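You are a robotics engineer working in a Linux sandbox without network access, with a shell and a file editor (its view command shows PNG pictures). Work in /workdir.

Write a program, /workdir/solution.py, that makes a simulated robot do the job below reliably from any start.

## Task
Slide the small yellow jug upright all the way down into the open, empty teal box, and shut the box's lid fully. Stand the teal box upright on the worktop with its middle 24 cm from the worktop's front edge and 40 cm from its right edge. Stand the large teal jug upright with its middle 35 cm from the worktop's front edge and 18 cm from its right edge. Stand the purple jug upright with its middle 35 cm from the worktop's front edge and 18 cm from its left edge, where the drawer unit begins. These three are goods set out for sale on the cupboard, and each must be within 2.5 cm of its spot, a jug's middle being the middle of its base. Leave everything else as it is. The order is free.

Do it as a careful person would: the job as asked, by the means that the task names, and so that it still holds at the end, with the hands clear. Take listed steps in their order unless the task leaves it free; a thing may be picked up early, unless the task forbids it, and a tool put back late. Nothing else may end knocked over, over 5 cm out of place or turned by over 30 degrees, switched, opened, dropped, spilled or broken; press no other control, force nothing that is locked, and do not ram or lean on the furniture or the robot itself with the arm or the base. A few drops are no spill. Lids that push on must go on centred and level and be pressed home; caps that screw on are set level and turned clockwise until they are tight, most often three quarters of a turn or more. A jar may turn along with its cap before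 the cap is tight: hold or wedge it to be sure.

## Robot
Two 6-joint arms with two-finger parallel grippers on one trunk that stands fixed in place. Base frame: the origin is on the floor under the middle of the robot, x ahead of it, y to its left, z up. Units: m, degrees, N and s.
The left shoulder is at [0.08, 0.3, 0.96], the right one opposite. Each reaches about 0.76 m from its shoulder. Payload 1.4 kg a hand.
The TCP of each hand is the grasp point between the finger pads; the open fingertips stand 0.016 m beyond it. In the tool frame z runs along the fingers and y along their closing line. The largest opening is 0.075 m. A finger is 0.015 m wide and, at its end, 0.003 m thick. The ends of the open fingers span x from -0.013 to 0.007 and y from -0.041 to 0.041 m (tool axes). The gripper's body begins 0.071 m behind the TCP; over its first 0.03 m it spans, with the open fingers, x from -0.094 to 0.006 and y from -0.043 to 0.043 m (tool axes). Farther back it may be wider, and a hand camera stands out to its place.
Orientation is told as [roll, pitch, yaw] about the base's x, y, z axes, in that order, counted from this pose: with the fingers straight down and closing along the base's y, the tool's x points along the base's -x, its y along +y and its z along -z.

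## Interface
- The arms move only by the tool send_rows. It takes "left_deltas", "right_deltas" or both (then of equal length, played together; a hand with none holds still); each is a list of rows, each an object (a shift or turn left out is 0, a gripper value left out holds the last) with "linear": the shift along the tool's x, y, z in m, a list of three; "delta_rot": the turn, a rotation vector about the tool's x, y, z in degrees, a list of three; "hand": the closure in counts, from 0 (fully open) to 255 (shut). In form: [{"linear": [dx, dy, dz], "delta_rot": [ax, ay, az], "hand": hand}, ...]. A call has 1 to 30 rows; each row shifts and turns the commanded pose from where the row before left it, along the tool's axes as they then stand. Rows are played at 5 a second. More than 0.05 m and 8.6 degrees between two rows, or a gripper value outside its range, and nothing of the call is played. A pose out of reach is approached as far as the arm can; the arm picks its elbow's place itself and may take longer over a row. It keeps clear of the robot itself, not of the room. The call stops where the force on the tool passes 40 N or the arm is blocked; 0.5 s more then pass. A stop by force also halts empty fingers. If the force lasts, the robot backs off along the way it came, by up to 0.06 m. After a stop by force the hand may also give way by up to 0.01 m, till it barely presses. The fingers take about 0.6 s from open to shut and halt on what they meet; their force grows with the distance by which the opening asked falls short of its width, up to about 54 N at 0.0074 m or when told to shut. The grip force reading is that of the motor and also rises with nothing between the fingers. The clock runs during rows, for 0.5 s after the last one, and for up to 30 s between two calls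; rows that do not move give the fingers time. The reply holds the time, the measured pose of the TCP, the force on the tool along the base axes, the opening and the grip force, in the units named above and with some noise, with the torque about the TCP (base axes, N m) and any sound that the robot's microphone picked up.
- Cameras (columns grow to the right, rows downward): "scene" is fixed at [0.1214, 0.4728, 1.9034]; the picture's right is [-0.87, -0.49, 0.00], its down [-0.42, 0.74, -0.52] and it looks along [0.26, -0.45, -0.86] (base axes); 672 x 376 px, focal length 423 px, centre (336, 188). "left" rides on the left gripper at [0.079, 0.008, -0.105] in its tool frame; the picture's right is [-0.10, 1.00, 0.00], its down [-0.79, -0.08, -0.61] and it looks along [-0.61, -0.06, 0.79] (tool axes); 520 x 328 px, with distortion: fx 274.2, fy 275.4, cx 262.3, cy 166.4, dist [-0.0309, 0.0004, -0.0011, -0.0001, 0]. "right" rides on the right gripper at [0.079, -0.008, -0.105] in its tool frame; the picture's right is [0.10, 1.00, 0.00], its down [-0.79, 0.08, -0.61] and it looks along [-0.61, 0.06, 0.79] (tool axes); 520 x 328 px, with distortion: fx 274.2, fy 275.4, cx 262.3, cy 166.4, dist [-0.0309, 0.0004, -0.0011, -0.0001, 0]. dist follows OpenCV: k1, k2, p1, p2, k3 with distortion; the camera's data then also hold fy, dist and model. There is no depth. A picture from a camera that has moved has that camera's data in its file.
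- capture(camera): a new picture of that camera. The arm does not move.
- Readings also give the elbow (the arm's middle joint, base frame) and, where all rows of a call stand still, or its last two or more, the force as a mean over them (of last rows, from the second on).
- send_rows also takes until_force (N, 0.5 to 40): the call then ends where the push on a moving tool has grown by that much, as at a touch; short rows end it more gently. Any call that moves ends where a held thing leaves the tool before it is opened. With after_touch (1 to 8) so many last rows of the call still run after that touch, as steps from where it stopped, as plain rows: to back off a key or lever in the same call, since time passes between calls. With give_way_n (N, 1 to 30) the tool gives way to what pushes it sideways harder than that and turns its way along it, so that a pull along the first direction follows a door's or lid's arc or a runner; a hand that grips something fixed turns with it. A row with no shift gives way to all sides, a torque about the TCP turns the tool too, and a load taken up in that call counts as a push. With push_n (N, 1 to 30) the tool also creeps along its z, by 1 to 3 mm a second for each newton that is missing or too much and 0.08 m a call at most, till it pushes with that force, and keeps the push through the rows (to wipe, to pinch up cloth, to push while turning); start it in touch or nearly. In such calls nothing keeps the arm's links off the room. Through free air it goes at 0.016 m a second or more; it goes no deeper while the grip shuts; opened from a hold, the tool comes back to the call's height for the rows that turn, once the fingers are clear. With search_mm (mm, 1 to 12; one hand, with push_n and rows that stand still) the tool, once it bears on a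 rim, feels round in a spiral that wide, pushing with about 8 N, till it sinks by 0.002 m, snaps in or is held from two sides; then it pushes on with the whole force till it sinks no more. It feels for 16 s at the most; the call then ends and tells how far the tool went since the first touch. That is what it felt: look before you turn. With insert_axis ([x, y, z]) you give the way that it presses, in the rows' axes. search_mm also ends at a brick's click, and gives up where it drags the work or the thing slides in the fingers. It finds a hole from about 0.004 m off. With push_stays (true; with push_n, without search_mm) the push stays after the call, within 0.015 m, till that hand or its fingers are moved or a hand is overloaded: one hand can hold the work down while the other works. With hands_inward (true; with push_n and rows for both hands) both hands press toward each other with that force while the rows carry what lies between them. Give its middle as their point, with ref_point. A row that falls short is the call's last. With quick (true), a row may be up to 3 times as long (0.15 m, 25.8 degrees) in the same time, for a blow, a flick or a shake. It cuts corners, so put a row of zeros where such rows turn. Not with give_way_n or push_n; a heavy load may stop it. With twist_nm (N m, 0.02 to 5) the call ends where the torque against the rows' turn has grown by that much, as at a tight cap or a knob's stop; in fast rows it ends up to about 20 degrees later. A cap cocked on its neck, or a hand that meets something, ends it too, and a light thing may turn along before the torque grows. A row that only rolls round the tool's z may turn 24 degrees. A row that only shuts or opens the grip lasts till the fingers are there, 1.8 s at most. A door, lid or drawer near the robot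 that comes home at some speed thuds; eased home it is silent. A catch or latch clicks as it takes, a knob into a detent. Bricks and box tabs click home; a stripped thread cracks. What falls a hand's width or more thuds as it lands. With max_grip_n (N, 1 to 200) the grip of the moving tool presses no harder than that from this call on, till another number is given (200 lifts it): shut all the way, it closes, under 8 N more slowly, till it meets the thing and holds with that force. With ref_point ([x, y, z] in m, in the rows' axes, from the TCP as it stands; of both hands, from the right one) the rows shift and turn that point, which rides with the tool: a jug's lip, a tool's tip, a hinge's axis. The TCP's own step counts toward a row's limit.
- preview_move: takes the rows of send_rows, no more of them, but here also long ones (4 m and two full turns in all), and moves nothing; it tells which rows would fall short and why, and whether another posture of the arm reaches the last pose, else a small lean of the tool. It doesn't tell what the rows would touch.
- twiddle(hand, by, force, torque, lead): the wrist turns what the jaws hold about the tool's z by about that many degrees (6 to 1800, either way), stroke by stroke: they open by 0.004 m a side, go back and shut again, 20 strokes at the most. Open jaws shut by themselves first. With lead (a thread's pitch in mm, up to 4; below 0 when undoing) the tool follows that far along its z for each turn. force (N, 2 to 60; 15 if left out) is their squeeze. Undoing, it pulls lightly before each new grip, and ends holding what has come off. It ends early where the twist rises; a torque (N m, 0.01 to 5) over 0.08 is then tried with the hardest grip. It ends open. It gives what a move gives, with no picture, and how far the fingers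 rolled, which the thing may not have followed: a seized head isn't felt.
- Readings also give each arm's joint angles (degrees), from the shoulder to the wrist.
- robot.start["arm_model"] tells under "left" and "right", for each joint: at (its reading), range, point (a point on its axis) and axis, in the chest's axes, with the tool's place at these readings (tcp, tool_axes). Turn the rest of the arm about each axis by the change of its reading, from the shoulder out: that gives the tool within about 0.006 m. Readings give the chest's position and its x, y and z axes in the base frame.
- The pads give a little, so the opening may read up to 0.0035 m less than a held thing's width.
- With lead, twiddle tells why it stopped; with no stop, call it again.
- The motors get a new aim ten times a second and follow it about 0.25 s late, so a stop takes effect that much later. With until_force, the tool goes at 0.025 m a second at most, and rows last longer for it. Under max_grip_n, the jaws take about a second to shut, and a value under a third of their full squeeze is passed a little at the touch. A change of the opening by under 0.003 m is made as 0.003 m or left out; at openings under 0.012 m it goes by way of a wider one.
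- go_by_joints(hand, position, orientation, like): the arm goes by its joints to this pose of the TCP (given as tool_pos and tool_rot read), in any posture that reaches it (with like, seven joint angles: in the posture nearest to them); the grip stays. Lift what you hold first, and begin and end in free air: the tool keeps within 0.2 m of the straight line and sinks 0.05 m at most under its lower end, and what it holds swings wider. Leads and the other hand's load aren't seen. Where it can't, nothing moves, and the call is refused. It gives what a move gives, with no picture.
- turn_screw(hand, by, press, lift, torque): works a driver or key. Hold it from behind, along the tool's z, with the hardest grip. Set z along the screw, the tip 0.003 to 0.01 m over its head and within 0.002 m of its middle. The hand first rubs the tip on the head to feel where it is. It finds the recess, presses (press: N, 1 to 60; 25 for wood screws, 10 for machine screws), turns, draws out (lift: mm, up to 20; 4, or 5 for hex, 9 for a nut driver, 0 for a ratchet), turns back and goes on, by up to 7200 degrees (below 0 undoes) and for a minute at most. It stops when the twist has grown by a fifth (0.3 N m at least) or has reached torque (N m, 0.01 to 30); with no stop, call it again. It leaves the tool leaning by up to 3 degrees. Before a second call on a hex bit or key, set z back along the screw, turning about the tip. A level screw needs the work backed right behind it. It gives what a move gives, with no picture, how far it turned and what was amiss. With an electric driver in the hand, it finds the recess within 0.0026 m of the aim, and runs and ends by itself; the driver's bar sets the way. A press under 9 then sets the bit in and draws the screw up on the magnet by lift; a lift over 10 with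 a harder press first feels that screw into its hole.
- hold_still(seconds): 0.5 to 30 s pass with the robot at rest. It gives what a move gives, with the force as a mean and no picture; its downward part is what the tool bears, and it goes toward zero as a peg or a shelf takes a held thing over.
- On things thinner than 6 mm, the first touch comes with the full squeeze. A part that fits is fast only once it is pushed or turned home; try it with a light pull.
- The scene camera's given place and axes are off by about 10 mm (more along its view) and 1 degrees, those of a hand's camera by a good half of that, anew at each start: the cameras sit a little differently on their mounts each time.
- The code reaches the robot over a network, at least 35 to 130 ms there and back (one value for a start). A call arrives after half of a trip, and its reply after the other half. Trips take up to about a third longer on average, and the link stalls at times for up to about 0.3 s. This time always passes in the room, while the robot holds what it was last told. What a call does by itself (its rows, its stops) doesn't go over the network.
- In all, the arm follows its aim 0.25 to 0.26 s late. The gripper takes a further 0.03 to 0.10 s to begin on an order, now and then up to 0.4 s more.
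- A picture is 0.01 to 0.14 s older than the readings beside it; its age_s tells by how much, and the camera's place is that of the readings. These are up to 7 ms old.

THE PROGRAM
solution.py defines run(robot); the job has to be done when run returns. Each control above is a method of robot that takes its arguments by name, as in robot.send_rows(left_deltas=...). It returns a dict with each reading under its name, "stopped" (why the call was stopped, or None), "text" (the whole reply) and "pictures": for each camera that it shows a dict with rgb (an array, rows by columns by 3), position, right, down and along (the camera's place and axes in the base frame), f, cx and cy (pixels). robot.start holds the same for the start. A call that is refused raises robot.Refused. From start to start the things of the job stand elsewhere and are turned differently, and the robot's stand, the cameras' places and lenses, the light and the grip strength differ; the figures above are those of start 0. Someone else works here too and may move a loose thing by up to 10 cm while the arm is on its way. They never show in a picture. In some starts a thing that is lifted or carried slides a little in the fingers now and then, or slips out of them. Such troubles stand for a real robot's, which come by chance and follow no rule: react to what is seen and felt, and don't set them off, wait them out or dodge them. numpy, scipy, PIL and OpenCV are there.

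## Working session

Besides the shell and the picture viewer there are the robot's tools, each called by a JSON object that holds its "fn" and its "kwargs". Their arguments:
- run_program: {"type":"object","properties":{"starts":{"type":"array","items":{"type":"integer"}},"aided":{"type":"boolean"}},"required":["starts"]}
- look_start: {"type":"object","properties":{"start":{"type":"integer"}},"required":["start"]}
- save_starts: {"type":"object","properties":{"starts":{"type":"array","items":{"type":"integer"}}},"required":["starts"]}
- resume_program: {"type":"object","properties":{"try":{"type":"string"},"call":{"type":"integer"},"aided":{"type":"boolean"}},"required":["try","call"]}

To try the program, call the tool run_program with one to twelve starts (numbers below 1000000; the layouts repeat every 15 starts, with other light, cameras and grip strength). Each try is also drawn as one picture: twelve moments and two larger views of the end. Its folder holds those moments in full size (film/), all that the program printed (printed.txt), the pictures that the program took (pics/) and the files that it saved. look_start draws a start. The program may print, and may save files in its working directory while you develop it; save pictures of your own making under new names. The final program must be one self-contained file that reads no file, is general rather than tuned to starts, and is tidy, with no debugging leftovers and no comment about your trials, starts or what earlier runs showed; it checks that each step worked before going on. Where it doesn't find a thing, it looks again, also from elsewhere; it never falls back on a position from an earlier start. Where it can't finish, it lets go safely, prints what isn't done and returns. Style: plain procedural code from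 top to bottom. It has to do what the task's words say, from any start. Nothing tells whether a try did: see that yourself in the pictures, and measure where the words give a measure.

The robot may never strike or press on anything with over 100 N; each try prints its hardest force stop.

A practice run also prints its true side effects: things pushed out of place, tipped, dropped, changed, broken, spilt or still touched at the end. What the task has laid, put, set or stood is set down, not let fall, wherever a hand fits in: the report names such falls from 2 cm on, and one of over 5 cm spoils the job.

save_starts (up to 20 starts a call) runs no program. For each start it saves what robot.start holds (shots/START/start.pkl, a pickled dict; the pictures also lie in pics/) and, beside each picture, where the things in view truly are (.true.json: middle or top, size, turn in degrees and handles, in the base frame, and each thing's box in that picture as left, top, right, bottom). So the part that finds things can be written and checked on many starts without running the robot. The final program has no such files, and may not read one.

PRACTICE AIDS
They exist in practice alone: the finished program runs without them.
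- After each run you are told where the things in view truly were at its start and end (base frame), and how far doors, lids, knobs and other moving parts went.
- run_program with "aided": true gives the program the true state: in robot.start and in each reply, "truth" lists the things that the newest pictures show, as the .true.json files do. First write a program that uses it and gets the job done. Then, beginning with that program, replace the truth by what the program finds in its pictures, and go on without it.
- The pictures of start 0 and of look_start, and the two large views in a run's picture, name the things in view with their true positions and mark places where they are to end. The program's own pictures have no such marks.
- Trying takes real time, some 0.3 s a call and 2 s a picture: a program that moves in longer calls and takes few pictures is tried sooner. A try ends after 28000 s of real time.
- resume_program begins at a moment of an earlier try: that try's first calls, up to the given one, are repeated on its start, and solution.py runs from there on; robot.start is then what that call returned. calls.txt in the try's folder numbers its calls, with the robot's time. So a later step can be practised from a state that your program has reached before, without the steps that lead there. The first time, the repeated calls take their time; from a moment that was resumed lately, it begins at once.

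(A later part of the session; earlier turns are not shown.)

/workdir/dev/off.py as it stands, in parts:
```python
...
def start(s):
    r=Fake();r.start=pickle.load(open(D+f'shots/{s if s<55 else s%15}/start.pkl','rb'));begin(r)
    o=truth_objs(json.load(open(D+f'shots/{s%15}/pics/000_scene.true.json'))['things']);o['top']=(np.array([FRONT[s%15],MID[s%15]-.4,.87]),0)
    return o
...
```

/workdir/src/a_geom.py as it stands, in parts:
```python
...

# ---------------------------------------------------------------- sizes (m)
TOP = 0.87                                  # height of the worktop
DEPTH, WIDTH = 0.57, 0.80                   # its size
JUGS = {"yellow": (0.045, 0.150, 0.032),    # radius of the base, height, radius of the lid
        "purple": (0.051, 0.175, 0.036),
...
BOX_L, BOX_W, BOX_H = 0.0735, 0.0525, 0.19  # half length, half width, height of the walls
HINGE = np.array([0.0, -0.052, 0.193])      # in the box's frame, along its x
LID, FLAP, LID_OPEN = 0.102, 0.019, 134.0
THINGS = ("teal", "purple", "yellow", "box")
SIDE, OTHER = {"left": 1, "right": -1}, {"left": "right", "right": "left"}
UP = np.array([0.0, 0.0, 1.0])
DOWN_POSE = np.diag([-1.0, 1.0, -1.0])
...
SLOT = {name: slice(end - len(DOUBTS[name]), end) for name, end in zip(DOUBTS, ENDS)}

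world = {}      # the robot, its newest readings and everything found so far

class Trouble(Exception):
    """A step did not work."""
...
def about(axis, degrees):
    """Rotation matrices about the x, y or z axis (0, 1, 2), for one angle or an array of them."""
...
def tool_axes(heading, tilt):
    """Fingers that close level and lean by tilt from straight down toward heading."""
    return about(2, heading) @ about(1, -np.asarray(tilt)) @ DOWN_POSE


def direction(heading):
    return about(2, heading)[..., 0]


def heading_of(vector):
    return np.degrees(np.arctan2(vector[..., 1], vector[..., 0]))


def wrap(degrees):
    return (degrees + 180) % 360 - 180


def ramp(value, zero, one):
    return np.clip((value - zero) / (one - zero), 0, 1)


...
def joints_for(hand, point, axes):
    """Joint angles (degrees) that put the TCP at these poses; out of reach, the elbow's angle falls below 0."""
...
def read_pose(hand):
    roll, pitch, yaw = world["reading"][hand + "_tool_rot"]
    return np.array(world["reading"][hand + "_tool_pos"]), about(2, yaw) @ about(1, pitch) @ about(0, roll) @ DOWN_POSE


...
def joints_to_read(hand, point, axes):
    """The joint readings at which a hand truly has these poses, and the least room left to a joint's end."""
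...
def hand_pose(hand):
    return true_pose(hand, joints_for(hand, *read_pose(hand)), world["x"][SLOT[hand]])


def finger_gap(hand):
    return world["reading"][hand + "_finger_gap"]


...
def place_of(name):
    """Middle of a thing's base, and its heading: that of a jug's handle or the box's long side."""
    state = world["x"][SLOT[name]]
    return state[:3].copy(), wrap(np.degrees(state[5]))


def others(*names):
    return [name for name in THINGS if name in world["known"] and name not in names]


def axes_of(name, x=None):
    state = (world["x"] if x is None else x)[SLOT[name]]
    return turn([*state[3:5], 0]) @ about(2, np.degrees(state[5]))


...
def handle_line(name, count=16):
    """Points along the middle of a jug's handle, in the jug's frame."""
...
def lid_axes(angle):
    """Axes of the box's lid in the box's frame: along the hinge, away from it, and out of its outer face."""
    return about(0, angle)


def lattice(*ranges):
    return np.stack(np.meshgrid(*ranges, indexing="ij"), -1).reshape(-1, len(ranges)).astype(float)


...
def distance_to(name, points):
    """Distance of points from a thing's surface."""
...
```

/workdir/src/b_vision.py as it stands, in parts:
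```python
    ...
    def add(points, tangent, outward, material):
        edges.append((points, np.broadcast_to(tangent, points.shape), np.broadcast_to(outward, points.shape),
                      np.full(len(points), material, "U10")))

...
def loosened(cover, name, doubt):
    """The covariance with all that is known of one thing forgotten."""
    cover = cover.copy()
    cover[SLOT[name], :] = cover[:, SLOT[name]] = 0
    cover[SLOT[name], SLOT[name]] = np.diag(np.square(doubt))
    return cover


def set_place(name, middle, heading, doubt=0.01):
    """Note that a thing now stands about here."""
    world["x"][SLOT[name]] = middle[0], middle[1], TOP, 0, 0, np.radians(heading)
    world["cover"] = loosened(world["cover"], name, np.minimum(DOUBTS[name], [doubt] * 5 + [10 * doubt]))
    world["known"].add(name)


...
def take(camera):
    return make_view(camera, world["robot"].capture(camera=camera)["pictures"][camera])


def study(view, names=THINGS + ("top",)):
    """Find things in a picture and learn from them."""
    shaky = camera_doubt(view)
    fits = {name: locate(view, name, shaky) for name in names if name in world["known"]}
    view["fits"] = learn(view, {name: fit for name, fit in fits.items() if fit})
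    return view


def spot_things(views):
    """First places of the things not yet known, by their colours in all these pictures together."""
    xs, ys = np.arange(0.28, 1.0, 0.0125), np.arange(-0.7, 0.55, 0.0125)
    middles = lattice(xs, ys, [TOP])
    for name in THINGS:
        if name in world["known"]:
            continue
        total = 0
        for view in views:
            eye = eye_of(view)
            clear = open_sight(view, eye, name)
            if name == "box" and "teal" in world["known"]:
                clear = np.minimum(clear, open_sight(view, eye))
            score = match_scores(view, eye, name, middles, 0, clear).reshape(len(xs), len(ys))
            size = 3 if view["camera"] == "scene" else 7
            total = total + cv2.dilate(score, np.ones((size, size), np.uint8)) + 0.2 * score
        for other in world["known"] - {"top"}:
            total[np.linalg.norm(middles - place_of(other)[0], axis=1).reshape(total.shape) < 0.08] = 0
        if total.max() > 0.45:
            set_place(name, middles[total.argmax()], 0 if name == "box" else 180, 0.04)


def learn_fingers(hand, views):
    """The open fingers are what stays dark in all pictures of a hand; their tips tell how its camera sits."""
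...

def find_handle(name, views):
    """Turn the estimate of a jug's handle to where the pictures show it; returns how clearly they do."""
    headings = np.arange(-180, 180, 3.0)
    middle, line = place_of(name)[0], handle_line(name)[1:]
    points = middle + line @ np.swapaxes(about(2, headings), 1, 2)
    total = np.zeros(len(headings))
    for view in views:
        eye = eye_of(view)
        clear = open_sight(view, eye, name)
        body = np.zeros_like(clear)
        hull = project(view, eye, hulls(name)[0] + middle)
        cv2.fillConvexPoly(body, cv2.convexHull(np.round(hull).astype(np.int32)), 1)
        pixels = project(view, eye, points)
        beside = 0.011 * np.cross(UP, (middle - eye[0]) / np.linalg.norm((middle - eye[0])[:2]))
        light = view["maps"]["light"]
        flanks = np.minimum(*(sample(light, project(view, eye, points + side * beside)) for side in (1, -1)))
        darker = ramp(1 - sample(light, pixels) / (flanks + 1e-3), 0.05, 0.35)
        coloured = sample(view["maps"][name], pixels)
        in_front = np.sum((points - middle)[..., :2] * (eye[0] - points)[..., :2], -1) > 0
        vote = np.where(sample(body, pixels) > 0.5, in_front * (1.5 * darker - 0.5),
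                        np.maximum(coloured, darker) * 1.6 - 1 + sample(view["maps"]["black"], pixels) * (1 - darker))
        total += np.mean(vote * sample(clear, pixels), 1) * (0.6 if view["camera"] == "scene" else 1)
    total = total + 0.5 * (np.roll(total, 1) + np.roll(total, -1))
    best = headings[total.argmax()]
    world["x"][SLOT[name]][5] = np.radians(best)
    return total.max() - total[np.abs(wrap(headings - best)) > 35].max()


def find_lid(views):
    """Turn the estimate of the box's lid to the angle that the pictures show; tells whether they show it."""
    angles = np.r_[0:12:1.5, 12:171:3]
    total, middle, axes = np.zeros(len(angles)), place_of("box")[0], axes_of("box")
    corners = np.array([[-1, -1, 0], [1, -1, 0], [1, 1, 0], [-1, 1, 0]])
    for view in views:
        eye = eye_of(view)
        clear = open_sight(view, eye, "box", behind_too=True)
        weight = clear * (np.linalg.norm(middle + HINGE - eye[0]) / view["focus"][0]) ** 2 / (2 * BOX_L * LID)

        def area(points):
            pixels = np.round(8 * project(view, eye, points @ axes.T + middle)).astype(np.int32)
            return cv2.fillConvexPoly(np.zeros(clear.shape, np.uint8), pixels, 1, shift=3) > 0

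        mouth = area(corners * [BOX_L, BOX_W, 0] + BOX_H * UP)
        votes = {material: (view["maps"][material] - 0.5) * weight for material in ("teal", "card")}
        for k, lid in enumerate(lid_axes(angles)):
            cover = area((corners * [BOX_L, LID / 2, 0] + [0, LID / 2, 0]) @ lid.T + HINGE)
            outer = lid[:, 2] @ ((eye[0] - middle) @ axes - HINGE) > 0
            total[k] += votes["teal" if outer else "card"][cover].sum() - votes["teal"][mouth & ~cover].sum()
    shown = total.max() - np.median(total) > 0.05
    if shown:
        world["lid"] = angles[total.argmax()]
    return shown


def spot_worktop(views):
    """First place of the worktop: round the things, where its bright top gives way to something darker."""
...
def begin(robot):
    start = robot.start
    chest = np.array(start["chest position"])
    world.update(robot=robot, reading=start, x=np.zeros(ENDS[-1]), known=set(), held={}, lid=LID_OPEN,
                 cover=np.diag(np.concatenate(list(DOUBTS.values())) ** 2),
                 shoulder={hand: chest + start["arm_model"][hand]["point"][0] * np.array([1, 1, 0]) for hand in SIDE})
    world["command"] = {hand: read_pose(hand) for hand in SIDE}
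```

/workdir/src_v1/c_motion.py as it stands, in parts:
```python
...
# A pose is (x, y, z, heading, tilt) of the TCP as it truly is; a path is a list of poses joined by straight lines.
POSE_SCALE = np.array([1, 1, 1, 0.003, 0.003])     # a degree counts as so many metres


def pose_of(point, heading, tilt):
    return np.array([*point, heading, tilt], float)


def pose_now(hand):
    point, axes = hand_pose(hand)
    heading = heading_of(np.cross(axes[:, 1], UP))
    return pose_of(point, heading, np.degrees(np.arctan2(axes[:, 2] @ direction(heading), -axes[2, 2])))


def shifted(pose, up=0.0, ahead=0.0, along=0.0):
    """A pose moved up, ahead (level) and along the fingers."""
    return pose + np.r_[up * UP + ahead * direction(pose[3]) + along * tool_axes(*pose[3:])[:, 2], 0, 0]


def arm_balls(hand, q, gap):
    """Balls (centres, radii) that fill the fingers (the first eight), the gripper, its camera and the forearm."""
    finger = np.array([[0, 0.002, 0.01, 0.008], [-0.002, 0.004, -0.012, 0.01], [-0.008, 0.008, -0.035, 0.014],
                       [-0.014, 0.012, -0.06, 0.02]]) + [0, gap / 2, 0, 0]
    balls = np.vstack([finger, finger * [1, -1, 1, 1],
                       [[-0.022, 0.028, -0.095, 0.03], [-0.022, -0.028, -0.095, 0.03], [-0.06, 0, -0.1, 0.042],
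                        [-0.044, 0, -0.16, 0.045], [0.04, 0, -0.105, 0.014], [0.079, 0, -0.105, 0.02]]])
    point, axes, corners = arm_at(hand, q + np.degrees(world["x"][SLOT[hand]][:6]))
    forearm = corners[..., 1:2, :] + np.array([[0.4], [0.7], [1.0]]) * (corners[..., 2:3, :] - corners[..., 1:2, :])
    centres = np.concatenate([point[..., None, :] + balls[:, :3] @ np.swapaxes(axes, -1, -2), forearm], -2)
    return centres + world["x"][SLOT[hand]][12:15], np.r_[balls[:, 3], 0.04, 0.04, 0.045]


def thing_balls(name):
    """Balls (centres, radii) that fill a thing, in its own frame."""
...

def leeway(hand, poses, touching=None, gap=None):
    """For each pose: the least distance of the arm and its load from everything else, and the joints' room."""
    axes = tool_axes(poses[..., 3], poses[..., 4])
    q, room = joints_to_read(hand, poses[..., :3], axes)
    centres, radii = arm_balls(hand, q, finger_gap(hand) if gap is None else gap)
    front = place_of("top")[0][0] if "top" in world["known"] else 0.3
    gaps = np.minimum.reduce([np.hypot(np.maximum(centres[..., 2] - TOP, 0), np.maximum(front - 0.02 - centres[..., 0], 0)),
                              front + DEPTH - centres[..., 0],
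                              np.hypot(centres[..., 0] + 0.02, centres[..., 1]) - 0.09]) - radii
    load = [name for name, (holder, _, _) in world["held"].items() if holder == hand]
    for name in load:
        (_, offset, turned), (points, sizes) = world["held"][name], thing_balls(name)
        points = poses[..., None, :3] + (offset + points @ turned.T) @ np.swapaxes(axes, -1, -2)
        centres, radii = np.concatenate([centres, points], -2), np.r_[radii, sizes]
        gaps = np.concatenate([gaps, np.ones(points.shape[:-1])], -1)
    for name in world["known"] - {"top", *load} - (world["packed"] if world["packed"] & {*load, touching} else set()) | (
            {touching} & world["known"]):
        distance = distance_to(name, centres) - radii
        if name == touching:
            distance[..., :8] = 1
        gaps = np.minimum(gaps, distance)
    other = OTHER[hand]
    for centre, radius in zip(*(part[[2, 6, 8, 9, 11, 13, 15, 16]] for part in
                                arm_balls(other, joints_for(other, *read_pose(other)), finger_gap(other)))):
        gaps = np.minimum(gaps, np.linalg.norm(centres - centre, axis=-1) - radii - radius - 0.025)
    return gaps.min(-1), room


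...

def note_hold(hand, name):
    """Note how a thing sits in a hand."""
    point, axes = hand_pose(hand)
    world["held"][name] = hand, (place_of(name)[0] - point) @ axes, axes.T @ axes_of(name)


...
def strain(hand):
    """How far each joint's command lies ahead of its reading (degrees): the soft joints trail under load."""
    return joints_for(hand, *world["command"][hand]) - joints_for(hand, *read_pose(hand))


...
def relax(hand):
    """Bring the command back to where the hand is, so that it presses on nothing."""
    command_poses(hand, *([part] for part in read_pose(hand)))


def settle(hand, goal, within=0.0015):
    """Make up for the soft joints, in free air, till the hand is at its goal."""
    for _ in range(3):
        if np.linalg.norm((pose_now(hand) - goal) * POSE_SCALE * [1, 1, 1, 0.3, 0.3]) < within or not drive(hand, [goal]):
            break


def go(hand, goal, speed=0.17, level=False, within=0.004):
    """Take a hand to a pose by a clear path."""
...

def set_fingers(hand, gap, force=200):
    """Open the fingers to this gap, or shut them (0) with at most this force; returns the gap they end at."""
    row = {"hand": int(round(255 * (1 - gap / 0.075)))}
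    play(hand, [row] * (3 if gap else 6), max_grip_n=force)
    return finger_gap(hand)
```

```bash
cd /workdir && python3 - <<'E'
def sub(path,a,b,n=1):
    s=open(path).read();assert s.count(a)>=1,(path,a);open(path,'w').write(s.replace(a,b) if n==0 else s.replace(a,b,n))
V='src/b_vision.py'
sub(V,'''    shown = total.max() - np.median(total) > 0.05
    if shown:
        world["lid"] = angles[total.argmax()]
''','''    shown, best = total.max() - np.median(total) > 0.1, angles[total.argmax()]
    if shown and (best < 60 or abs(best - world["lid"]) > 15):
        world["lid"] = best
''')
sub(V,'''    total = total + 0.5 * (np.roll(total, 1) + np.roll(total, -1))
    best = headings[total.argmax()]
    world["x"][SLOT[name]][5] = np.radians(best)
    return total.max() - total[np.abs(wrap(headings - best)) > 35].max()
''','''    total = total + 0.5 * (np.roll(total, 1) + np.roll(total, -1))
    total -= trust * ramp(np.abs(wrap(headings - place_of(name)[1])), 0, 30)
    world["x"][SLOT[name]][5] = np.radians(headings[total.argmax()])
''')
sub(V,'''def find_handle(name, views):
    """Turn the estimate of a jug's handle to where the pictures show it; returns how clearly they do."""''','''def find_handle(name, views, trust=0.4):
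    """Turn the estimate of a jug's handle to where the pictures show it; trust is the weight of the old one."""''')
M='src/c_motion.py'
s=open(M).read()
a=s.index('def shifted(');b=s.index('def arm_balls(')
s=s[:a]+'''def shifted(pose, up=0.0, ahead=0.0, along=0.0):
    """Poses moved up, ahead (level) and along the fingers."""
    moved = np.array(pose, float)
    moved[..., :3] += up * UP + ahead * direction(moved[..., 3]) + along * tool_axes(moved[..., 3], moved[..., 4])[..., 2]
    return moved


'''+s[b:]
a=s.index('def leeway(');b=s.index('def note_hold(')
s=s[:a]+'''def filled(hand, poses, gap):
    """Balls (centres, radii) that fill an arm and, after it, its load at these poses; and the joints' room."""
    axes = tool_axes(poses[..., 3], poses[..., 4])
    q, room = joints_to_read(hand, poses[..., :3], axes)
    centres, radii = arm_balls(hand, q, gap)
    for name, (holder, offset, turned) in world["held"].items():
        if holder == hand:
            points, sizes = thing_balls(name)
            points = poses[..., None, :3] + (offset + points @ turned.T) @ np.swapaxes(axes, -1, -2)
            centres, radii = np.concatenate([centres, points], -2), np.r_[radii, sizes]
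    return centres, radii, room


def leeway(hand, poses, touching=None, gap=None):
    """For each pose: the least distance of the arm and its load from everything else, and the joints' room."""
    centres, radii, room = filled(hand, poses, finger_gap(hand) if gap is None else gap)
    front = place_of("top")[0][0] if "top" in world["known"] else 0.3
    x, y, z = np.moveaxis(centres, -1, 0)
    over_top = np.hypot(np.maximum(z - TOP, 0), np.maximum(front - 0.02 - x, 0))
    over_top[..., ARM_BALLS:] = 1
    gaps = np.minimum.reduce([over_top, front + DEPTH - x, np.hypot(x + 0.02, y) - 0.09]) - radii
    for name in others(*world["held"]):
        distance = distance_to(name, centres) - radii
        if name == touching:
            distance[..., :8] = 1
        gaps = np.minimum(gaps, distance)
    other = OTHER[hand]
    for centre, radius in zip(*(part[[2, 6, 8, 9, 11, 13, 15, 16]] for part in
                                arm_balls(other, joints_for(other, *read_pose(other)), finger_gap(other)))):
        gaps = np.minimum(gaps, np.linalg.norm(centres - centre, axis=-1) - radii - radius - 0.015)
    return gaps.min(-1), room


def waypoints(hand, start, goal, level):
    """Poses that a path may lead through. A level path keeps its load over the worktop; any load stays upright."""
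    spread = np.random.default_rng(0).random((2400, 5))
    ends = np.where(spread[:, :1] < 0.5, start, goal)
    if level:
        front, right, _ = place_of("top")[0]
        nodes = [front + 0.04, right + 0.06, goal[2], -80, goal[4]] + spread * [0.33, WIDTH - 0.12, 0, 160, 0]
        nodes[:, 3] = np.where(spread[:, 2] < 0.7, ends[:, 3] + nodes[:, 3] / 3, nodes[:, 3])
        for _, offset, _ in world["held"].values():
            nodes[:, :2] -= (tool_axes(nodes[:, 3], nodes[:, 4]) @ offset)[:, :2]
        return nodes
    nodes = [0.18, SIDE[hand] * 0.2 - 0.42, 0.98, -80, 10] + spread * [0.5, 0.84, 0.32, 160, 65]
    nodes[::2] = (ends + (spread[::-1] - [0.75, 0.5, 0.2, 0.5, 0.4]) * [0.24, 0.16, 0.18, 40, 30])[::2]
    if any(holder == hand for holder, _, _ in world["held"].values()):
        nodes[:, 2] = np.clip(nodes[:, 2], min(start[2], goal[2]) + 0.02, max(start[2], goal[2]) + 0.005)
        nodes[:, 4] = start[4] + (goal[4] - start[4]) * ramp(nodes[:, 2], start[2], goal[2] + 1e-6)
    return nodes


def route(hand, start, goal, level=False, gap=None):
    """A short path between two poses that keeps well clear of everything, or None."""
    ends = leeway(hand, np.array([start, goal]), gap=gap)[0]
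    least, steps = min(0.008, ends.min() - 0.003), np.linspace(0, 1, 17)[:, None]

    def costs(origin, targets):
        gaps, room = leeway(hand, origin + steps * (targets - origin)[:, None], gap=gap)
        length = np.linalg.norm((targets - origin) * POSE_SCALE, axis=1)
        tight = np.mean(ramp(gaps, 0.035, 0) ** 2, axis=1)
        blocked = (gaps.min(1) < least) | (room[:, 2:].min(1) < 1)
        return np.where(blocked, np.inf, 0.04 + length * (1 + 10 * tight)), tight

    cost, tight = costs(start, goal[None])
    if cost[0] < np.inf and tight[0] < 0.03 + 0.3 * ramp(ends.min(), 0.035, 0) ** 2:
        return [goal]
    nodes = waypoints(hand, start, goal, level)
    gaps, room = leeway(hand, nodes, gap=gap)
    nodes = np.vstack([start, goal, nodes[(gaps > 0.012) & (room > 3)][:300]])
    remaining = 1.4 * np.linalg.norm((nodes - goal) * POSE_SCALE, axis=1)
    best, parent, waiting = np.r_[0, np.full(len(nodes) - 1, np.inf)], {}, np.ones(len(nodes), bool)
    while True:
        ranks = np.where(waiting, best + remaining, np.inf)
        node = ranks.argmin()
        if ranks[node] == np.inf:
            return None
        if node == 1:
            break
        waiting[node] = False
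        near = np.argsort(np.linalg.norm((nodes - nodes[node]) * POSE_SCALE, axis=1) + 9 * ~waiting)[:50]
        near = np.union1d(near[waiting[near]], [1])
        for target, cost in zip(near, best[node] + costs(nodes[node], nodes[near])[0]):
            if cost < best[target]:
                best[target], parent[target] = cost, node
    path = [1]
    while parent[path[0]]:
        path.insert(0, parent[path[0]])
    return list(nodes[path])


# ---------------------------------------------------------------- moving
def follow_loads():
    """Move the estimate of a held thing along with its hand; it may have slid or swung in the fingers."""
    for name, (hand, offset, turned) in world["held"].items():
        point, axes = hand_pose(hand)
        lean = np.cross(UP, axes @ turned[:, 2])
        world["x"][SLOT[name]] = *(point + axes @ offset), *lean[:2], np.radians(heading_of(axes @ turned[:, 0]))
        shifts = np.c_[axes.T * [[0.005], [0.002], [0.005]], np.zeros((3, 3))]
        swings = axes.T * [[0.02], [0.07], [0.02]]
        doubts = np.vstack([shifts, np.c_[np.cross(swings, axes @ offset), swings]])
        world["cover"] = loosened(world["cover"], name, np.zeros(6))
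        world["cover"][SLOT[name], SLOT[name]] = doubts.T @ doubts


def hold_at(name, point, axes):
    """How a thing would sit in a hand with this pose: its middle and its axes in the tool's frame."""
    return (place_of(name)[0] - point) @ axes, axes.T @ axes_of(name)


'''+s[b:]
s=s.replace('''    """Note how a thing sits in a hand."""
    point, axes = hand_pose(hand)
    world["held"][name] = hand, (place_of(name)[0] - point) @ axes, axes.T @ axes_of(name)
''','''    world["held"][name] = hand, *hold_at(name, *hand_pose(hand))
''')
s=s.replace('''# a degree counts as so many metres
''','''# a degree counts as so many metres
ARM_BALLS = 17
''')
a=s.index('def go(');b=s.index('def set_fingers(')
s=s[:a]+'''def go(hand, goal, speed=0.17, within=0.004):
    """Take a hand to a pose by a clear path."""
    path = route(hand, pose_now(hand), goal)
    if path is None:
        raise Trouble(f"there is no clear way for the {hand} hand")
    if not drive(hand, path, speed) and np.linalg.norm(pose_now(hand)[:3] - goal[:3]) > 0.015:
        raise Trouble(f"the {hand} hand was stopped on its way")
    settle(hand, goal, within)


'''+s[b:]
open(M,'w').write(s)
sub('src/a_geom.py','''world = {} ''','''LABELS = {"teal": "teal jug", "purple": "purple jug", "yellow": "yellow jug", "box": "box"}

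world = {} ''')
E
cat > src/d_look.py <<'E'
# ---------------------------------------------------------------- looking round
def home(hand):
    return np.array([0.24, 0.3 * SIDE[hand], 1.12, -12 * SIDE[hand], 33])


def go_home(hand):
    if np.linalg.norm((pose_now(hand) - home(hand)) * POSE_SCALE) > 0.03:
        go(hand, home(hand), within=0.02)


def vantage(hand, name, height, heading, distance):
    """A free pose from which a hand's camera sees a thing, as near as may be to this heading and distance."""
    point = place_of(name)[0] + height * UP
    off, farther, tilt = lattice([0, -12, 12, -25, 25, -40, 40, -60, 60], [0, -0.04, 0.05, 0.1, 0.18], [42, 34, 26, 50, 58]).T
    eyes = point - (distance + farther)[:, None] * tool_axes(heading + off, tilt + 30)[..., 2]
    poses = np.c_[eyes - tool_axes(heading + off, tilt) @ [0.079, 0, -0.105], heading + off, tilt]
    gaps, room = leeway(hand, poses, gap=0.075)
    cost = np.abs(off) / 25 + np.abs(farther) / 0.06 + np.abs(tilt - 42) / 16 + 8 * ramp(gaps, 0.04, 0.01)
    for other in others(name, *world["held"]):
        sight = eyes[:, None] + np.linspace(0, 0.9, 15)[:, None] * (point - eyes)[:, None]
        cost += 4 * ramp(distance_to(other, sight).min(1), 0.035, -0.01)
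    return poses[np.argmin(cost + 99 * ((room < 6) | (gaps < 0.01)))]


def look(*cameras):
    """Take a picture with each camera and bring the estimate up to date; returns the things that were seen."""
    views = [study(take(camera)) for camera in cameras]
    seen = {name for view in views for name in view["fits"]}
    for name in seen & set(JUGS) - set(world["held"]):
        find_handle(name, [view for view in views if name in view["fits"]])
    for name in seen & set(world["held"]):
        note_hold(world["held"][name][0], name)
    world["views"] = views
    return seen


def survey():
    """Find the things and the worktop, and learn how the cameras and arms are off."""
    views = {hand: [] for hand in SIDE}
    for hand, side in SIDE.items():
        views[hand].append(take(hand))
        if pose_now(hand)[2] < 1.0:
            drive(hand, [np.array([0.24, 0.3 * side, 1.0, 0, 12])], 0.2)
        for pose in ([0.24, 0.2 * side, 1.08, -30 * side, 27], [0.26, 0.17 * side, 1.15, -25 * side, 42], home(hand)):
            drive(hand, [np.array(pose)], 0.2)
            views[hand].append(take(hand))
        if not world["known"]:
            learn_fingers(hand, views[hand])
    views = [take("scene"), *(views[hand][k] for k in (3, 2, 1) for hand in SIDE)]
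    world["known"] &= {"top"}
    spot_things(views)
    if not others():
        raise Trouble("none of the things was found")
    for view in views:
        study(view)
    if "top" not in world["known"]:
        spot_worktop(views)
        for view in views:
            study(view, ["top"])
    world["known"] &= {name for view in views for name in view["fits"]} | {"top"}
    for name in others("box"):
        find_handle(name, views, trust=0)
    if "box" in world["known"]:
        find_lid(views)
    return views
E
cat > src/e_task.py <<'E'
# ---------------------------------------------------------------- taking hold of things
# The large jugs are too heavy to hang from their handles, so they are slid by them. The yellow jug is taken by its
# lid, the box by its left wall. For each: the fingers' opening before, the gap when it is held, and the lift.
OPENING = {"teal": 0.075, "purple": 0.075, "yellow": 0.075, "box": 0.03}
HELD_GAP = {"teal": (0.007, 0.018), "purple": (0.007, 0.018), "yellow": (0.056, 0.068), "box": (0.001, 0.006)}
LIFT = {"teal": -0.002, "purple": -0.002, "yellow": 0.012, "box": 0.008}
TILTS = {"teal": (55, 48, 62, 40), "purple": (55, 62, 48, 40), "yellow": (45, 55, 35, 63), "box": (58, 65, 50, 40, 30)}


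def grip_pose(name, heading, tilt):
    """The pose in which a hand takes hold of a thing; only the yellow jug leaves the heading free."""
    middle, facing = place_of(name)
    if name == "box":
        return pose_of(middle + about(2, facing) @ [-0.015, BOX_W - 0.001, BOX_H - 0.008], facing, tilt)
    radius, height, _ = JUGS[name]
    if name == "yellow":
        return shifted(pose_of(middle + (height - 0.001) * UP, heading, tilt), ahead=-0.003)
    return pose_of(middle + (radius + 0.021) * direction(facing) + 0.468 * height * UP, wrap(facing + 180), tilt)


def short_of(name, pose):
    """Where a hand stands just before it takes hold of a thing, and just after it has let go."""
    return shifted(pose, up=0.035, along=-0.015) if name == "box" else shifted(pose, along=-0.045)


def discomfort(gaps, room):
    """The cost of poses that are tight or near the end of the arm's reach; infinite where they can't be taken."""
    return np.where((gaps > 0.004) & (room > 4), 2 * ramp(gaps, 0.03, 0) ** 2 + ramp(room, 16, 0) ** 2, np.inf)


def grip_cost(hand, name, grip):
    return discomfort(*leeway(hand, np.array([grip, short_of(name, grip)]), name, OPENING[name])).max()


def off_handle(heading):
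    """The angle between a heading and the line through the yellow jug's handle."""
    return np.abs(wrap(2 * (place_of("yellow")[1] - heading))) / 2


def holds(hand, name):
    return HELD_GAP[name][0] < finger_gap(hand) < HELD_GAP[name][1]


def check_hold(hand, name):
    if not holds(hand, name):
        raise Trouble(f"the {LABELS[name]} is not in the {hand} hand")


def look_before(hand, name, grip):
    """Bring a hand near a thing and look whether it still stands where it did."""
    if finger_gap(hand) < 0.07:
        set_fingers(hand, 0.075)
    before = place_of(name)[0]
    go(hand, vantage(hand, name, 0.11, grip[3] - 12 * (name == "box"), 0.33 if name == "box" else 0.28), within=0.02)
    if name not in look(hand) and name not in look("scene"):
        world["lost"] = True
        raise Trouble(f"the {LABELS[name]} is not to be seen")
    if np.linalg.norm(place_of(name)[0] - before) > 0.015:
        raise Trouble(f"the {LABELS[name]} has been moved")


def take_hold(hand, name, grip):
    """Reach for a thing, look once more, and shut the fingers on it."""
    look_before(hand, name, grip)
    grip = grip_pose(name, *grip[3:])
    if OPENING[name] < 0.07:
        set_fingers(hand, OPENING[name])
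    go(hand, short_of(name, grip), 0.12)
    if name not in look(hand) and name not in look("scene"):
        raise Trouble(f"the {LABELS[name]} is not to be seen from close by")
    planned, grip = grip, grip_pose(name, *grip[3:])
    if np.linalg.norm(grip[:3] - planned[:3]) > 0.015 or grip_cost(hand, name, grip) == np.inf:
        raise Trouble(f"the {LABELS[name]} has been moved")
    settle(hand, short_of(name, grip), 0.003)
    drive(hand, [grip], 0.05)
    settle(hand, grip, 0.002)
    world["taken"] = pose_now(hand)
    set_fingers(hand, 0)
    note_hold(hand, name)
    check_hold(hand, name)
    if LIFT[name] > 0:
        drive(hand, [shifted(grip, up=LIFT[name])], 0.04)
        settle(hand, shifted(grip, up=LIFT[name]), 0.003)
        check_hold(hand, name)


def let_go(hand, name):
    """Set a held thing down where it is, open the fingers and draw back."""
    if LIFT[name] > 0 and holds(hand, name):
        pose = pose_now(hand)
        drive(hand, [shifted(pose, up=world["taken"][2] - 0.002 - pose[2])], 0.03, ahead=0)
    relax(hand)
    set_fingers(hand, OPENING[name])
    del world["held"][name]
    set_place(name, *place_of(name), 0.005)
    drive(hand, [short_of(name, pose_now(hand))], 0.07)


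# ---------------------------------------------------------------- moving things over the worktop
def heading_cost(name, headings):
    """The box is to stand lengthwise, the large jugs with their handles in front, the yellow one in line with the box."""
    if name == "box":
        return np.where(np.abs(headings) < 32, ((headings - 3) / 14) ** 2, np.inf)
    if name == "yellow":
        return np.abs(wrap(2 * (headings - 10))) / 40 + 0.3 * (np.abs(headings) < 90)
    return (wrap(headings - 180) / 30) ** 2


def plan_move(name, places):
    """The best way to take a thing to one of these places (x, y, cost): hand, grip and path; or None."""
    middle, facing = place_of(name)
    headings = [h for h in range(-80, 81, 10) if off_handle(h) < 62] if name == "yellow" else [0]
    row, spin = lattice(np.arange(len(places)), np.arange(-130, 131, 10 if name == "yellow" else 5)).T
    goals, base = places[row.astype(int), :2], places[row.astype(int), 2] + heading_cost(name, wrap(facing + spin))
    chosen = np.argsort(base + np.abs(spin) / 300)[:400]
    goals, spin, base = goals[chosen], spin[chosen], (base + np.abs(spin) / 300)[chosen]
    options = []
    for hand in SIDE:
        for heading in headings:
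            for rank, tilt in enumerate(TILTS[name]):
                grip = grip_pose(name, heading, tilt)
                cost = grip_cost(hand, name, grip) + 0.15 * rank
                if cost == np.inf:
                    continue
                ends = np.tile(shifted(grip, up=LIFT[name]), (len(spin), 1))
                ends[:, :2], ends[:, 3] = goals + (about(2, spin) @ (grip[:3] - middle))[:, :2], grip[3] + spin
                hold = hand, *hold_at(name, grip[:3], tool_axes(*grip[3:]))
                world["held"][name] = hold
                costs = cost + base + discomfort(*leeway(hand, ends, gap=OPENING[name]))
                costs += np.where(leeway(hand, short_of(name, ends))[1] > 2, 0, np.inf)
                del world["held"][name]
                if costs.min() < np.inf:
                    options.append((costs.min(), hold, grip, ends[costs.argmin()]))
    for _, hold, grip, end in sorted(options, key=lambda option: option[0])[:4]:
        world["held"][name] = hold
        path = route(hold[0], shifted(grip, up=LIFT[name]), end, level=True, gap=HELD_GAP[name][1])
        del world["held"][name]
        if path:
            return hold[0], grip, path
    return None


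def swept_by(name, plan):
    """Balls (centres, radii) that fill the room that a planned move needs."""
    hand, grip, path = plan
    poses = np.array([short_of(name, grip), grip, *path])
    poses = (poses[:-1] + np.linspace(0, 1, 8)[:, None, None] * np.diff(poses, axis=0)).reshape(-1, 5)
    world["held"][name] = hand, *hold_at(name, grip[:3], tool_axes(*grip[3:]))
    centres, radii, _ = filled(hand, poses, OPENING[name])
    del world["held"][name]
    return centres.reshape(-1, 3), np.tile(radii, len(poses))


def places_aside(name, centres, radii):
    """The nearest places (x, y, cost) where a thing stands clear of these balls and of the other things."""
    middle, facing = place_of(name)
    places = place_of("top")[0] + lattice(np.arange(0.08, 0.35, 0.025), np.arange(0.07, WIDTH - 0.06, 0.025), [0])
    costs = 8 * np.linalg.norm(places - middle, axis=1) + 0.3
    if name in ("teal", "purple"):
        places, costs = np.vstack([places, spot_of(name)]), np.r_[costs, -1]
    gaps = (distance_to(name, centres + (middle - places)[:, None]) - radii).min(1)
    points, sizes = thing_balls(name)
    for other in others(name):
        gaps = np.minimum(gaps, (distance_to(other, places[:, None] + points @ about(2, facing).T) - sizes).min(1))
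    costs = np.where(gaps > 0.025, costs + ramp(gaps, 0.05, 0.025), np.inf)
    return np.c_[places[:, :2], costs][np.argsort(costs)[:40]]


def make_way(name, places, spare):
    """Move aside a thing that keeps the named one from being taken to these places."""
    rest = others(name)
    for absent in [[other] for other in rest] + [rest]:
        world["known"] -= set(absent)
        plan = plan_move(name, places)
        world["known"] |= set(absent)
        if plan:
            centres, radii = swept_by(name, plan)
            other = min(absent, key=lambda thing: (distance_to(thing, centres) - radii).min())
            return move(other, places_aside(other, centres, radii), spare - 1)
    raise Trouble(f"the {LABELS[name]} is out of reach")


def move(name, places, spare=2):
    """Take a thing to the best of these places (x, y, cost), first moving aside what is in the way."""
    plan = plan_move(name, places)
    for _ in range(spare):
        if not plan:
            make_way(name, places, spare)
            plan = plan_move(name, places)
    if not plan:
        raise Trouble(f"there is no way to move the {LABELS[name]}")
    hand, grip, path = plan
    offset = hold_at(name, grip[:3], tool_axes(*grip[3:]))[0]
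    goal = path[-1][:3] + tool_axes(*path[-1][3:]) @ offset
    take_hold(hand, name, grip)
    path[-1][:2] = (goal - tool_axes(*path[-1][3:]) @ world["held"][name][1])[:2]
    arrived = drive(hand, path, 0.09 if name == "yellow" else 0.07)
    check_hold(hand, name)
    for _ in range(2):
        miss = (goal - place_of(name)[0])[:2]
        if arrived and np.linalg.norm(miss) > 0.004:
            drive(hand, [pose_now(hand) + np.r_[miss, 0, 0, 0]], 0.04)
    let_go(hand, name)
    go_home(hand)
    if name not in look(hand, "scene") and name not in look(OTHER[hand]):
        world["lost"] = True
        raise Trouble(f"the {LABELS[name]} is not to be seen where it was set down")


def spot_of(name):
    return place_of("top")[0] + [*SPOTS[name], 0]


def miss_of(name):
    return np.linalg.norm((place_of(name)[0] - spot_of(name))[:2])


def set_out(name):
    """Stand a thing on its spot."""
    if miss_of(name) > NEAR_ENOUGH:
        move(name, np.array([[*spot_of(name)[:2], 0]]))
    if miss_of(name) > NEAR_ENOUGH:
        raise Trouble(f"the {LABELS[name]} is {100 * miss_of(name):.1f} cm from its spot")


# ---------------------------------------------------------------- packing
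def pose_in_box(height, lean):
    """The pose that holds the yellow jug, leaning by this much, with its lowest point so far over the worktop and
    all of it that is under the rim or about to be in the middle of the box."""
    _, offset, turned = world["held"]["yellow"]
    middle, facing = place_of("box")
    radius = JUGS["yellow"][0]
    outer = handle_line("yellow")
    points = np.vstack([radius * direction(np.arange(0, 360, 15)), outer + [0.006, 0, 0]])
    tilt = np.degrees(np.arctan2(-turned[0, 2], -turned[2, 2])) + lean
    points = (offset + points @ turned.T) @ tool_axes(0, tilt).T
    lift = height - points[:, 2].min()
    inside = points[points[:, 2] + lift < max(BOX_H + 0.035, height + 0.03), 0]
    local = [-(inside.min() + inside.max()) / 2, -points[:24, 1].mean(), lift]
    return pose_of(middle + about(2, facing) @ local, facing, tilt)


def way_into_box(lean):
    """Over the rim, the arm reaches only with flat fingers, and these fit into the box only when steep: so the jug
    goes in leaning a little, and is righted on the way down."""
    return np.array([pose_in_box(height, angle) for height, angle in
                     ((BOX_H + 0.014, lean), (BOX_H - 0.025, lean), (0.135, lean / 2), (0.1, 0), (0.05, 0), (0.006, -7))])


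def plan_packing():
    """The best way for the right hand to put the yellow jug into the box as they stand: grip and lean; or None."""
    options = []
    for heading in (h for h in range(-40, 61, 5) if off_handle(h) < 18):
        for tilt in (38, 42, 46, 50, 54):
            grip = grip_pose("yellow", heading, tilt)
            cost = grip_cost("right", "yellow", grip) + off_handle(heading) / 15 + tilt / 12
            world["held"]["yellow"] = "right", *hold_at("yellow", grip[:3], tool_axes(*grip[3:]))
            for lean in (4, 7, 10, 13):
                room = filled("right", way_into_box(lean), 0.063)[2].min()
                options.append((cost + discomfort(1.0, room) * 2 + (lean / 11) ** 2, grip, lean))
            del world["held"]["yellow"]
    best = min(options, key=lambda option: option[0], default=[np.inf])
    return best[1:] if best[0] < np.inf else None


def loading_place():
    """Near the front edge, where both hands reach the box."""
    return np.array([max(place_of("top")[0][0] + 0.085, 0.44), -0.125])


def set_up_packing():
    """Stand the yellow jug at the front right, in line with the box, and the box beside it."""
    front, right, _ = place_of("top")[0]
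    x, y = loading_place()
    stands = lattice([x, x + 0.025, x + 0.05], np.arange(y - 0.215, max(right + 0.058, y - 0.3), -0.02), [0])
    stands = np.vstack([stands, [x, right + 0.06, 1]])
    stands[:, 2] += 8 * np.linalg.norm(stands[:, :2] - [x, y - 0.255], axis=1)
    for _ in range(4):
        middle, facing = place_of("box")
        if np.linalg.norm(stands[:, :2] - place_of("yellow")[0][:2], axis=1).min() > 0.025 or off_handle(15) > 32:
            move("yellow", stands)
        elif np.linalg.norm(middle[:2] - [x, y]) > 0.02 or abs(facing - 3) > 12:
            move("box", np.array([[x, y, 0], [x, y + 0.012, 0.5]]))
        elif plan_packing():
            return
        else:
            move("yellow", stands)
    if not plan_packing():
        raise Trouble("the yellow jug and the box could not be lined up")


def line_up(lean):
    """Bring the held jug over the middle of the box, by the pictures."""
    for _ in range(4):
        seen = look("left", "right", "scene")
        check_hold("right", "yellow")
        if not {"yellow", "box"} <= seen:
            raise Trouble("the jug and the box are not both to be seen")
        goal = way_into_box(lean)[0]
        miss = np.abs((goal - pose_now("right"))[:3] @ about(2, goal[3]))
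        if miss[0] > 0.04 or miss[1] > 0.02:
            raise Trouble("the box has been moved")
        for _ in range(4):
            if np.all(np.abs((goal - pose_now("right"))[:3] @ about(2, goal[3])) < [0.007, 0.0012, 0.006]):
                break
            drive("right", [goal], 0.04)
        if miss[1] < 0.004:
            return


def pack():
    """Slide the yellow jug down into the box."""
    set_up_packing()
    go("left", vantage("left", "box", 0.15, -48, 0.38), within=0.02)
    if "box" not in look("left") or not find_lid(world["views"]) or world["lid"] < 100:
        raise Trouble("the box is not seen to stand open")
    plan = plan_packing()
    if not plan:
        raise Trouble("the box has been moved")
    grip, lean = plan
    take_hold("right", "yellow", grip)
    look("right", "left")
    go("right", shifted(way_into_box(lean)[0], up=0.006), 0.11, within=0.008)
    for _ in range(3):
        line_up(lean)
        way = way_into_box(lean)
        drive("right", [way[1]], 0.03)
        check_hold("right", "yellow")
        if pose_now("right")[2] < way[1][2] + 0.011:
            break
        drive("right", [way[0]], 0.04, ahead=world["carrying"])
    else:
        raise Trouble("the jug does not go in past the box's rim")
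    drive("right", way[2:5], 0.05)
    if pose_now("right")[2] > way[4][2] + 0.012:
        raise Trouble("the jug sticks in the box")
    drive("right", way[5:], 0.03)
    relax("right")
    set_fingers("right", 0.07)
    del world["held"]["yellow"]
    world["known"].remove("yellow")
    world["packed"] = True
    drive("right", [shifted(pose_now("right"), up=0.045, along=-0.01)], 0.05)
    set_place("box", *place_of("box"), 0.005)
    for hand in SIDE:
        go_home(hand)
    if "box" not in look("right", "scene"):
        world["lost"] = True
        raise Trouble("the box is not seen to stand")


# ---------------------------------------------------------------- shutting the lid
def pose_on_lid(angle, heading, tilt, along=-0.04, out=0.07, off=0.014):
    """Shut fingers on the lid's outer face, so far along the hinge and out from it, when the lid has this angle."""
    middle, facing = place_of("box")
    return pose_of(middle + about(2, facing) @ (HINGE + lid_axes(angle) @ [along, out, off]), facing + heading, tilt)


def way_of_lid(heading, tilt):
    """The fingers come from behind the lid, swing it over, and end on its free edge."""
    first = shifted(pose_on_lid(world["lid"], heading, tilt, off=0.04), along=-0.025)
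    swing = [pose_on_lid(angle, heading, tilt) for angle in np.linspace(world["lid"], min(world["lid"], 15), 8)]
    return np.array([first, *swing, pose_on_lid(0, heading, tilt, -0.025, 0.08)])


def shut_lid():
    """Swing the lid over and press it home."""
    options = []
    for hand in SIDE:
        for heading, tilt in lattice([15, 5, 25, -10, 35], [55, 60, 65, 70, 45]):
            way = way_of_lid(heading, tilt)
            cost = discomfort(*leeway(hand, way[0], gap=0))
            world["known"].remove("box")
            cost += discomfort(*leeway(hand, way, gap=0)).max() + abs(heading - 15) / 30 + abs(tilt - 55) / 30
            world["known"].add("box")
            options.append((cost, hand, heading, tilt))
    cost, hand, heading, tilt = min(options)
    if cost == np.inf:
        raise Trouble("the box's lid is out of reach")
    look_before(hand, "box", way_of_lid(heading, tilt)[0])
    set_fingers(hand, 0, 15)
    way = way_of_lid(heading, tilt)
    go(hand, way[0], 0.12)
    drive(hand, way[1:], 0.06)
    drive(hand, [shifted(way[-1], up=-0.035)], 0.025, ahead=0)
    drive(hand, [shifted(way[-1], up=0.04)], 0.05, ahead=0)
    world["lid"] = 0
    set_fingers(hand, 0.075)
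    go(hand, vantage(hand, "box", 0.16, way[-1][3], 0.3), within=0.02)
    seen = "box" in look(hand, "scene") and find_lid(world["views"])
    go_home(hand)
    if not seen or world["lid"] > 3:
        raise Trouble("the box's lid is not seen to be shut")


# ---------------------------------------------------------------- the job
def recover():
    """Set down what is held, bring the hands home, and look again."""
    for name, (hand, _, _) in list(world["held"].items()):
        if holds(hand, name) and pose_now(hand)[2] > world["taken"][2] + 0.03:
            if distance_to("box", place_of(name)[0] + 0.02 * UP) < 0.01:
                drive(hand, [way_into_box(10)[0]], 0.05)
            go(hand, shifted(world["taken"], up=LIFT[name]), 0.1)
        let_go(hand, name)
    for hand in SIDE:
        if finger_gap(hand) < 0.07:
            set_fingers(hand, 0.075)
        go_home(hand)
    wanted = set(THINGS) - ({"yellow"} if world["packed"] else set())
    if world.pop("lost", False) or not wanted <= look("scene", "left", "right"):
        survey()


def attempt(step, needs, *arguments, tries=4):
    """Do a step, and after any trouble look again and try anew; tells whether it worked."""
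    for _ in range(tries):
        try:
            if world.pop("troubled", False):
                recover()
            for name in set(needs) - world["known"]:
                raise Trouble(f"the {LABELS[name]} was not found")
            step(*arguments)
            return True
        except (Trouble, world["robot"].Refused) as trouble:
            print(f"Trouble: {trouble}.")
            world["troubled"] = True
    return False


def run(robot):
    begin(robot)
    attempt(survey, [])
    attempt(set_out, ["teal"], "teal")
    if attempt(pack, ["yellow", "box"]):
        attempt(set_out, ["box"], "box")
        attempt(shut_lid, ["box"])
    attempt(set_out, ["purple"], "purple")
    print({name: round(miss_of(name), 3) for name in SPOTS}, world["lid"])
E
python3 - <<'E'
def sub(path,a,b,n=1):
    s=open(path).read();assert s.count(a)>=1,(path,a);open(path,'w').write(s.replace(a,b) if n==0 else s.replace(a,b,n))
sub('/workdir/src/a_geom.py','''# ---------------------------------------------------------------- sizes (m)
''','''# ---------------------------------------------------------------- the job and its sizes (m)
''')
sub('/workdir/src/a_geom.py','''JUGS = {''','''SPOTS = {"teal": (0.35, 0.18), "box": (0.24, 0.40), "purple": (0.35, WIDTH - 0.18)}  # from the front and right edges
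NEAR_ENOUGH, ALLOWED = 0.014, 0.025
JUGS = {''')
sub('/workdir/src/b_vision.py','held={}, lid=LID_OPEN,','held={}, packed=False, lid=LID_OPEN,')
sub('/workdir/src/b_vision.py','''        if name in world["known"]:
            continue
        total = 0''','''        if name in world["known"] or (name == "yellow" and world["packed"]):
            continue
        total = 0''')
sub('/workdir/src/e_task.py','''        way = way_into_box(lean)
        drive("right", [way[1]], 0.03)''','''        way, carrying = way_into_box(lean), strain("right")
        drive("right", [way[1]], 0.03)''')
sub('/workdir/src/e_task.py','ahead=world["carrying"]','ahead=carrying')
E
cat > dev/sim.py <<'E'
# kinematic dry run of the task logic with perfect sight: sim.py LAYOUT[:seed]...
from off import *
import sys
_route=route
def simulate(s,seed=None):
    o=start(s);rng=np.random.default_rng(seed or 0)
    class R: Refused=KeyError
    world['robot']=R;world['reading']=dict(world['reading']);world['cover']*=1e-6
    for n in THINGS+('top',): set_place(n,*o[n],0.001)
    out=[];T=[0];G=globals()
    def put(hand,p):
        A=tool_axes(*p[3:]);M=A@DOWN_POSE
        world['reading'][hand+'_tool_pos']=p[:3];world['reading'][hand+'_tool_rot']=np.degrees([np.arctan2(M[2,1],M[2,2]),-np.arcsin(M[2,0]),np.arctan2(M[1,0],M[0,0])])
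        world['command'][hand]=read_pose(hand);follow_loads()
    def drive(hand,path,speed=0.15,ahead=None,**k):
        P=np.array([pose_now(hand),*path]);T[0]+=0.9+np.linalg.norm(np.diff(P,axis=0)*POSE_SCALE,axis=1).sum()/speed
        room=filled(hand,(P[:-1]+np.linspace(0,1,8)[:,None,None]*np.diff(P,axis=0)).reshape(-1,5),0.05)[2].min()
        if room<1.5: out.append(f'!room{room:.0f}@{sys._getframe(1).f_code.co_name}')
        put(hand,P[-1]);return True
    def route(hand,a,b,level=False,gap=None):
        t=time.time();p=_route(hand,a,b,level,gap)
        if p is None: out.append(f'(noroute {time.time()-t:.0f}s)')
        else:
            P=np.array([a,*p]);g=leeway(hand,(P[:-1]+np.linspace(0,1,30)[:,None,None]*np.diff(P,axis=0)).reshape(-1,5),gap=gap)[0].min()
            if g<0.007 or len(p)>2: out.append(f'(route {len(p)} g{g*1000:.0f})')
        return p
    def set_fingers(hand,gap,force=200):
        if gap==0 and force==200:
            n=min(others(),key=lambda n:np.linalg.norm(grip_pose(n,*pose_now(hand)[3:])[:3]-pose_now(hand)[:3]));gap=np.mean(HELD_GAP[n])
            p=pose_now(hand);out.append(f'\n   {hand[0]}:{n} h{p[3]:.0f} t{p[4]:.0f}')
        world['reading'][hand+'_finger_gap']=gap;return gap
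    shove=[THINGS[rng.integers(4)]] if seed else []
    def shove_now(n):
        m,h=place_of(n);f,r,_=place_of('top')[0]
        for _ in range(100):
            q=m+rng.uniform(0.04,0.1)*direction(rng.uniform(0,360));hh=h+rng.uniform(-15,15);P,S=thing_balls(n)
            if f+0.075<q[0]<f+0.3 and r+0.06<q[1]<r+0.74 and min((distance_to(k,q+P@about(2,hh).T)-S).min() for k in others(n))>0.015:
                set_place(n,q,hh,0.001);out.append(f'\n   SHOVE {n} {(q-m)[:2].round(2)}');return
    def look(*c):
        if shove and sys._getframe(1).f_code.co_name=='look_before' and sys._getframe(1).f_locals['name']==shove[0]: shove_now(shove.pop())
        world['views']=[];return set(world['known'])
    _let=G['_let_go']
    def let_go(hand,name):
        _let(hand,name);m,h=place_of(name);out.append(f'->({m[0]:.3f},{m[1]:.3f},{h:.0f}) hand h{pose_now(hand)[3]:.0f}')
    def plan_packing():
        p=G['_plan_packing']()
        if sys._getframe(1).f_code.co_name=='pack' and p: out.append(f'\n   lean {p[1]}')
        return p
    def survey():
        for h in SIDE: put(h,home(h))
    G.update(drive=drive,route=route,set_fingers=set_fingers,look=look,survey=survey,relax=lambda h:None,find_lid=lambda v:True,let_go=let_go,begin=lambda r:None,plan_packing=plan_packing,print=lambda *a:out.append('\n   '+' '.join(map(str,a)).replace('np.float64','')))
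    t=time.time();run(R);del G['print'];G['begin']=_begin
    print(f'== {s} {seed} cpu {time.time()-t:.0f}s robot {T[0]:.0f}s',*out,flush=True)
_let_go=let_go;_begin=begin;_plan_packing=plan_packing
for a in sys.argv[1:]: simulate(*map(int,a.split(':')))
E
cd dev && (timeout 550 python3 sim.py 2 0 1 > /tmp/a.txt 2>&1 & timeout 550 python3 sim.py 5 6 4 > /tmp/b.txt 2>&1; wait); cat /tmp/a.txt /tmp/b.txt
```

```text
Traceback (most recent call last):
  File "/workdir/dev/sim.py", line 55, in <module>
    for a in sys.argv[1:]: simulate(*map(int,a.split(':')))
                           ~~~~~~~~^^^^^^^^^^^^^^^^^^^^^^^^
  File "/workdir/dev/sim.py", line 52, in simulate
    t=time.time();run(R);del G['print'];G['begin']=_begin
                  ~~~^^^
  File "/workdir/dev/../src/e_task.py", line 431, in run
    begin(robot)
    ~~~~~^^^^^^^
  File "/workdir/dev/../src/b_vision.py", line 523, in begin
    start = robot.start
            ^^^^^^^^^^^
AttributeError: type object 'R' has no attribute 'start'
Traceback (most recent call last):
  File "/workdir/dev/sim.py", line 55, in <module>
    for a in sys.argv[1:]: simulate(*map(int,a.split(':')))
                           ~~~~~~~~^^^^^^^^^^^^^^^^^^^^^^^^
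  File "/workdir/dev/sim.py", line 52, in simulate
    t=time.time();run(R);del G['print'];G['begin']=_begin
                  ~~~^^^
  File "/workdir/dev/../src/e_task.py", line 431, in run
    begin(robot)
    ~~~~~^^^^^^^
  File "/workdir/dev/../src/b_vision.py", line 523, in begin
    start = robot.start
            ^^^^^^^^^^^
AttributeError: type object 'R' has no attribute 'start'
```

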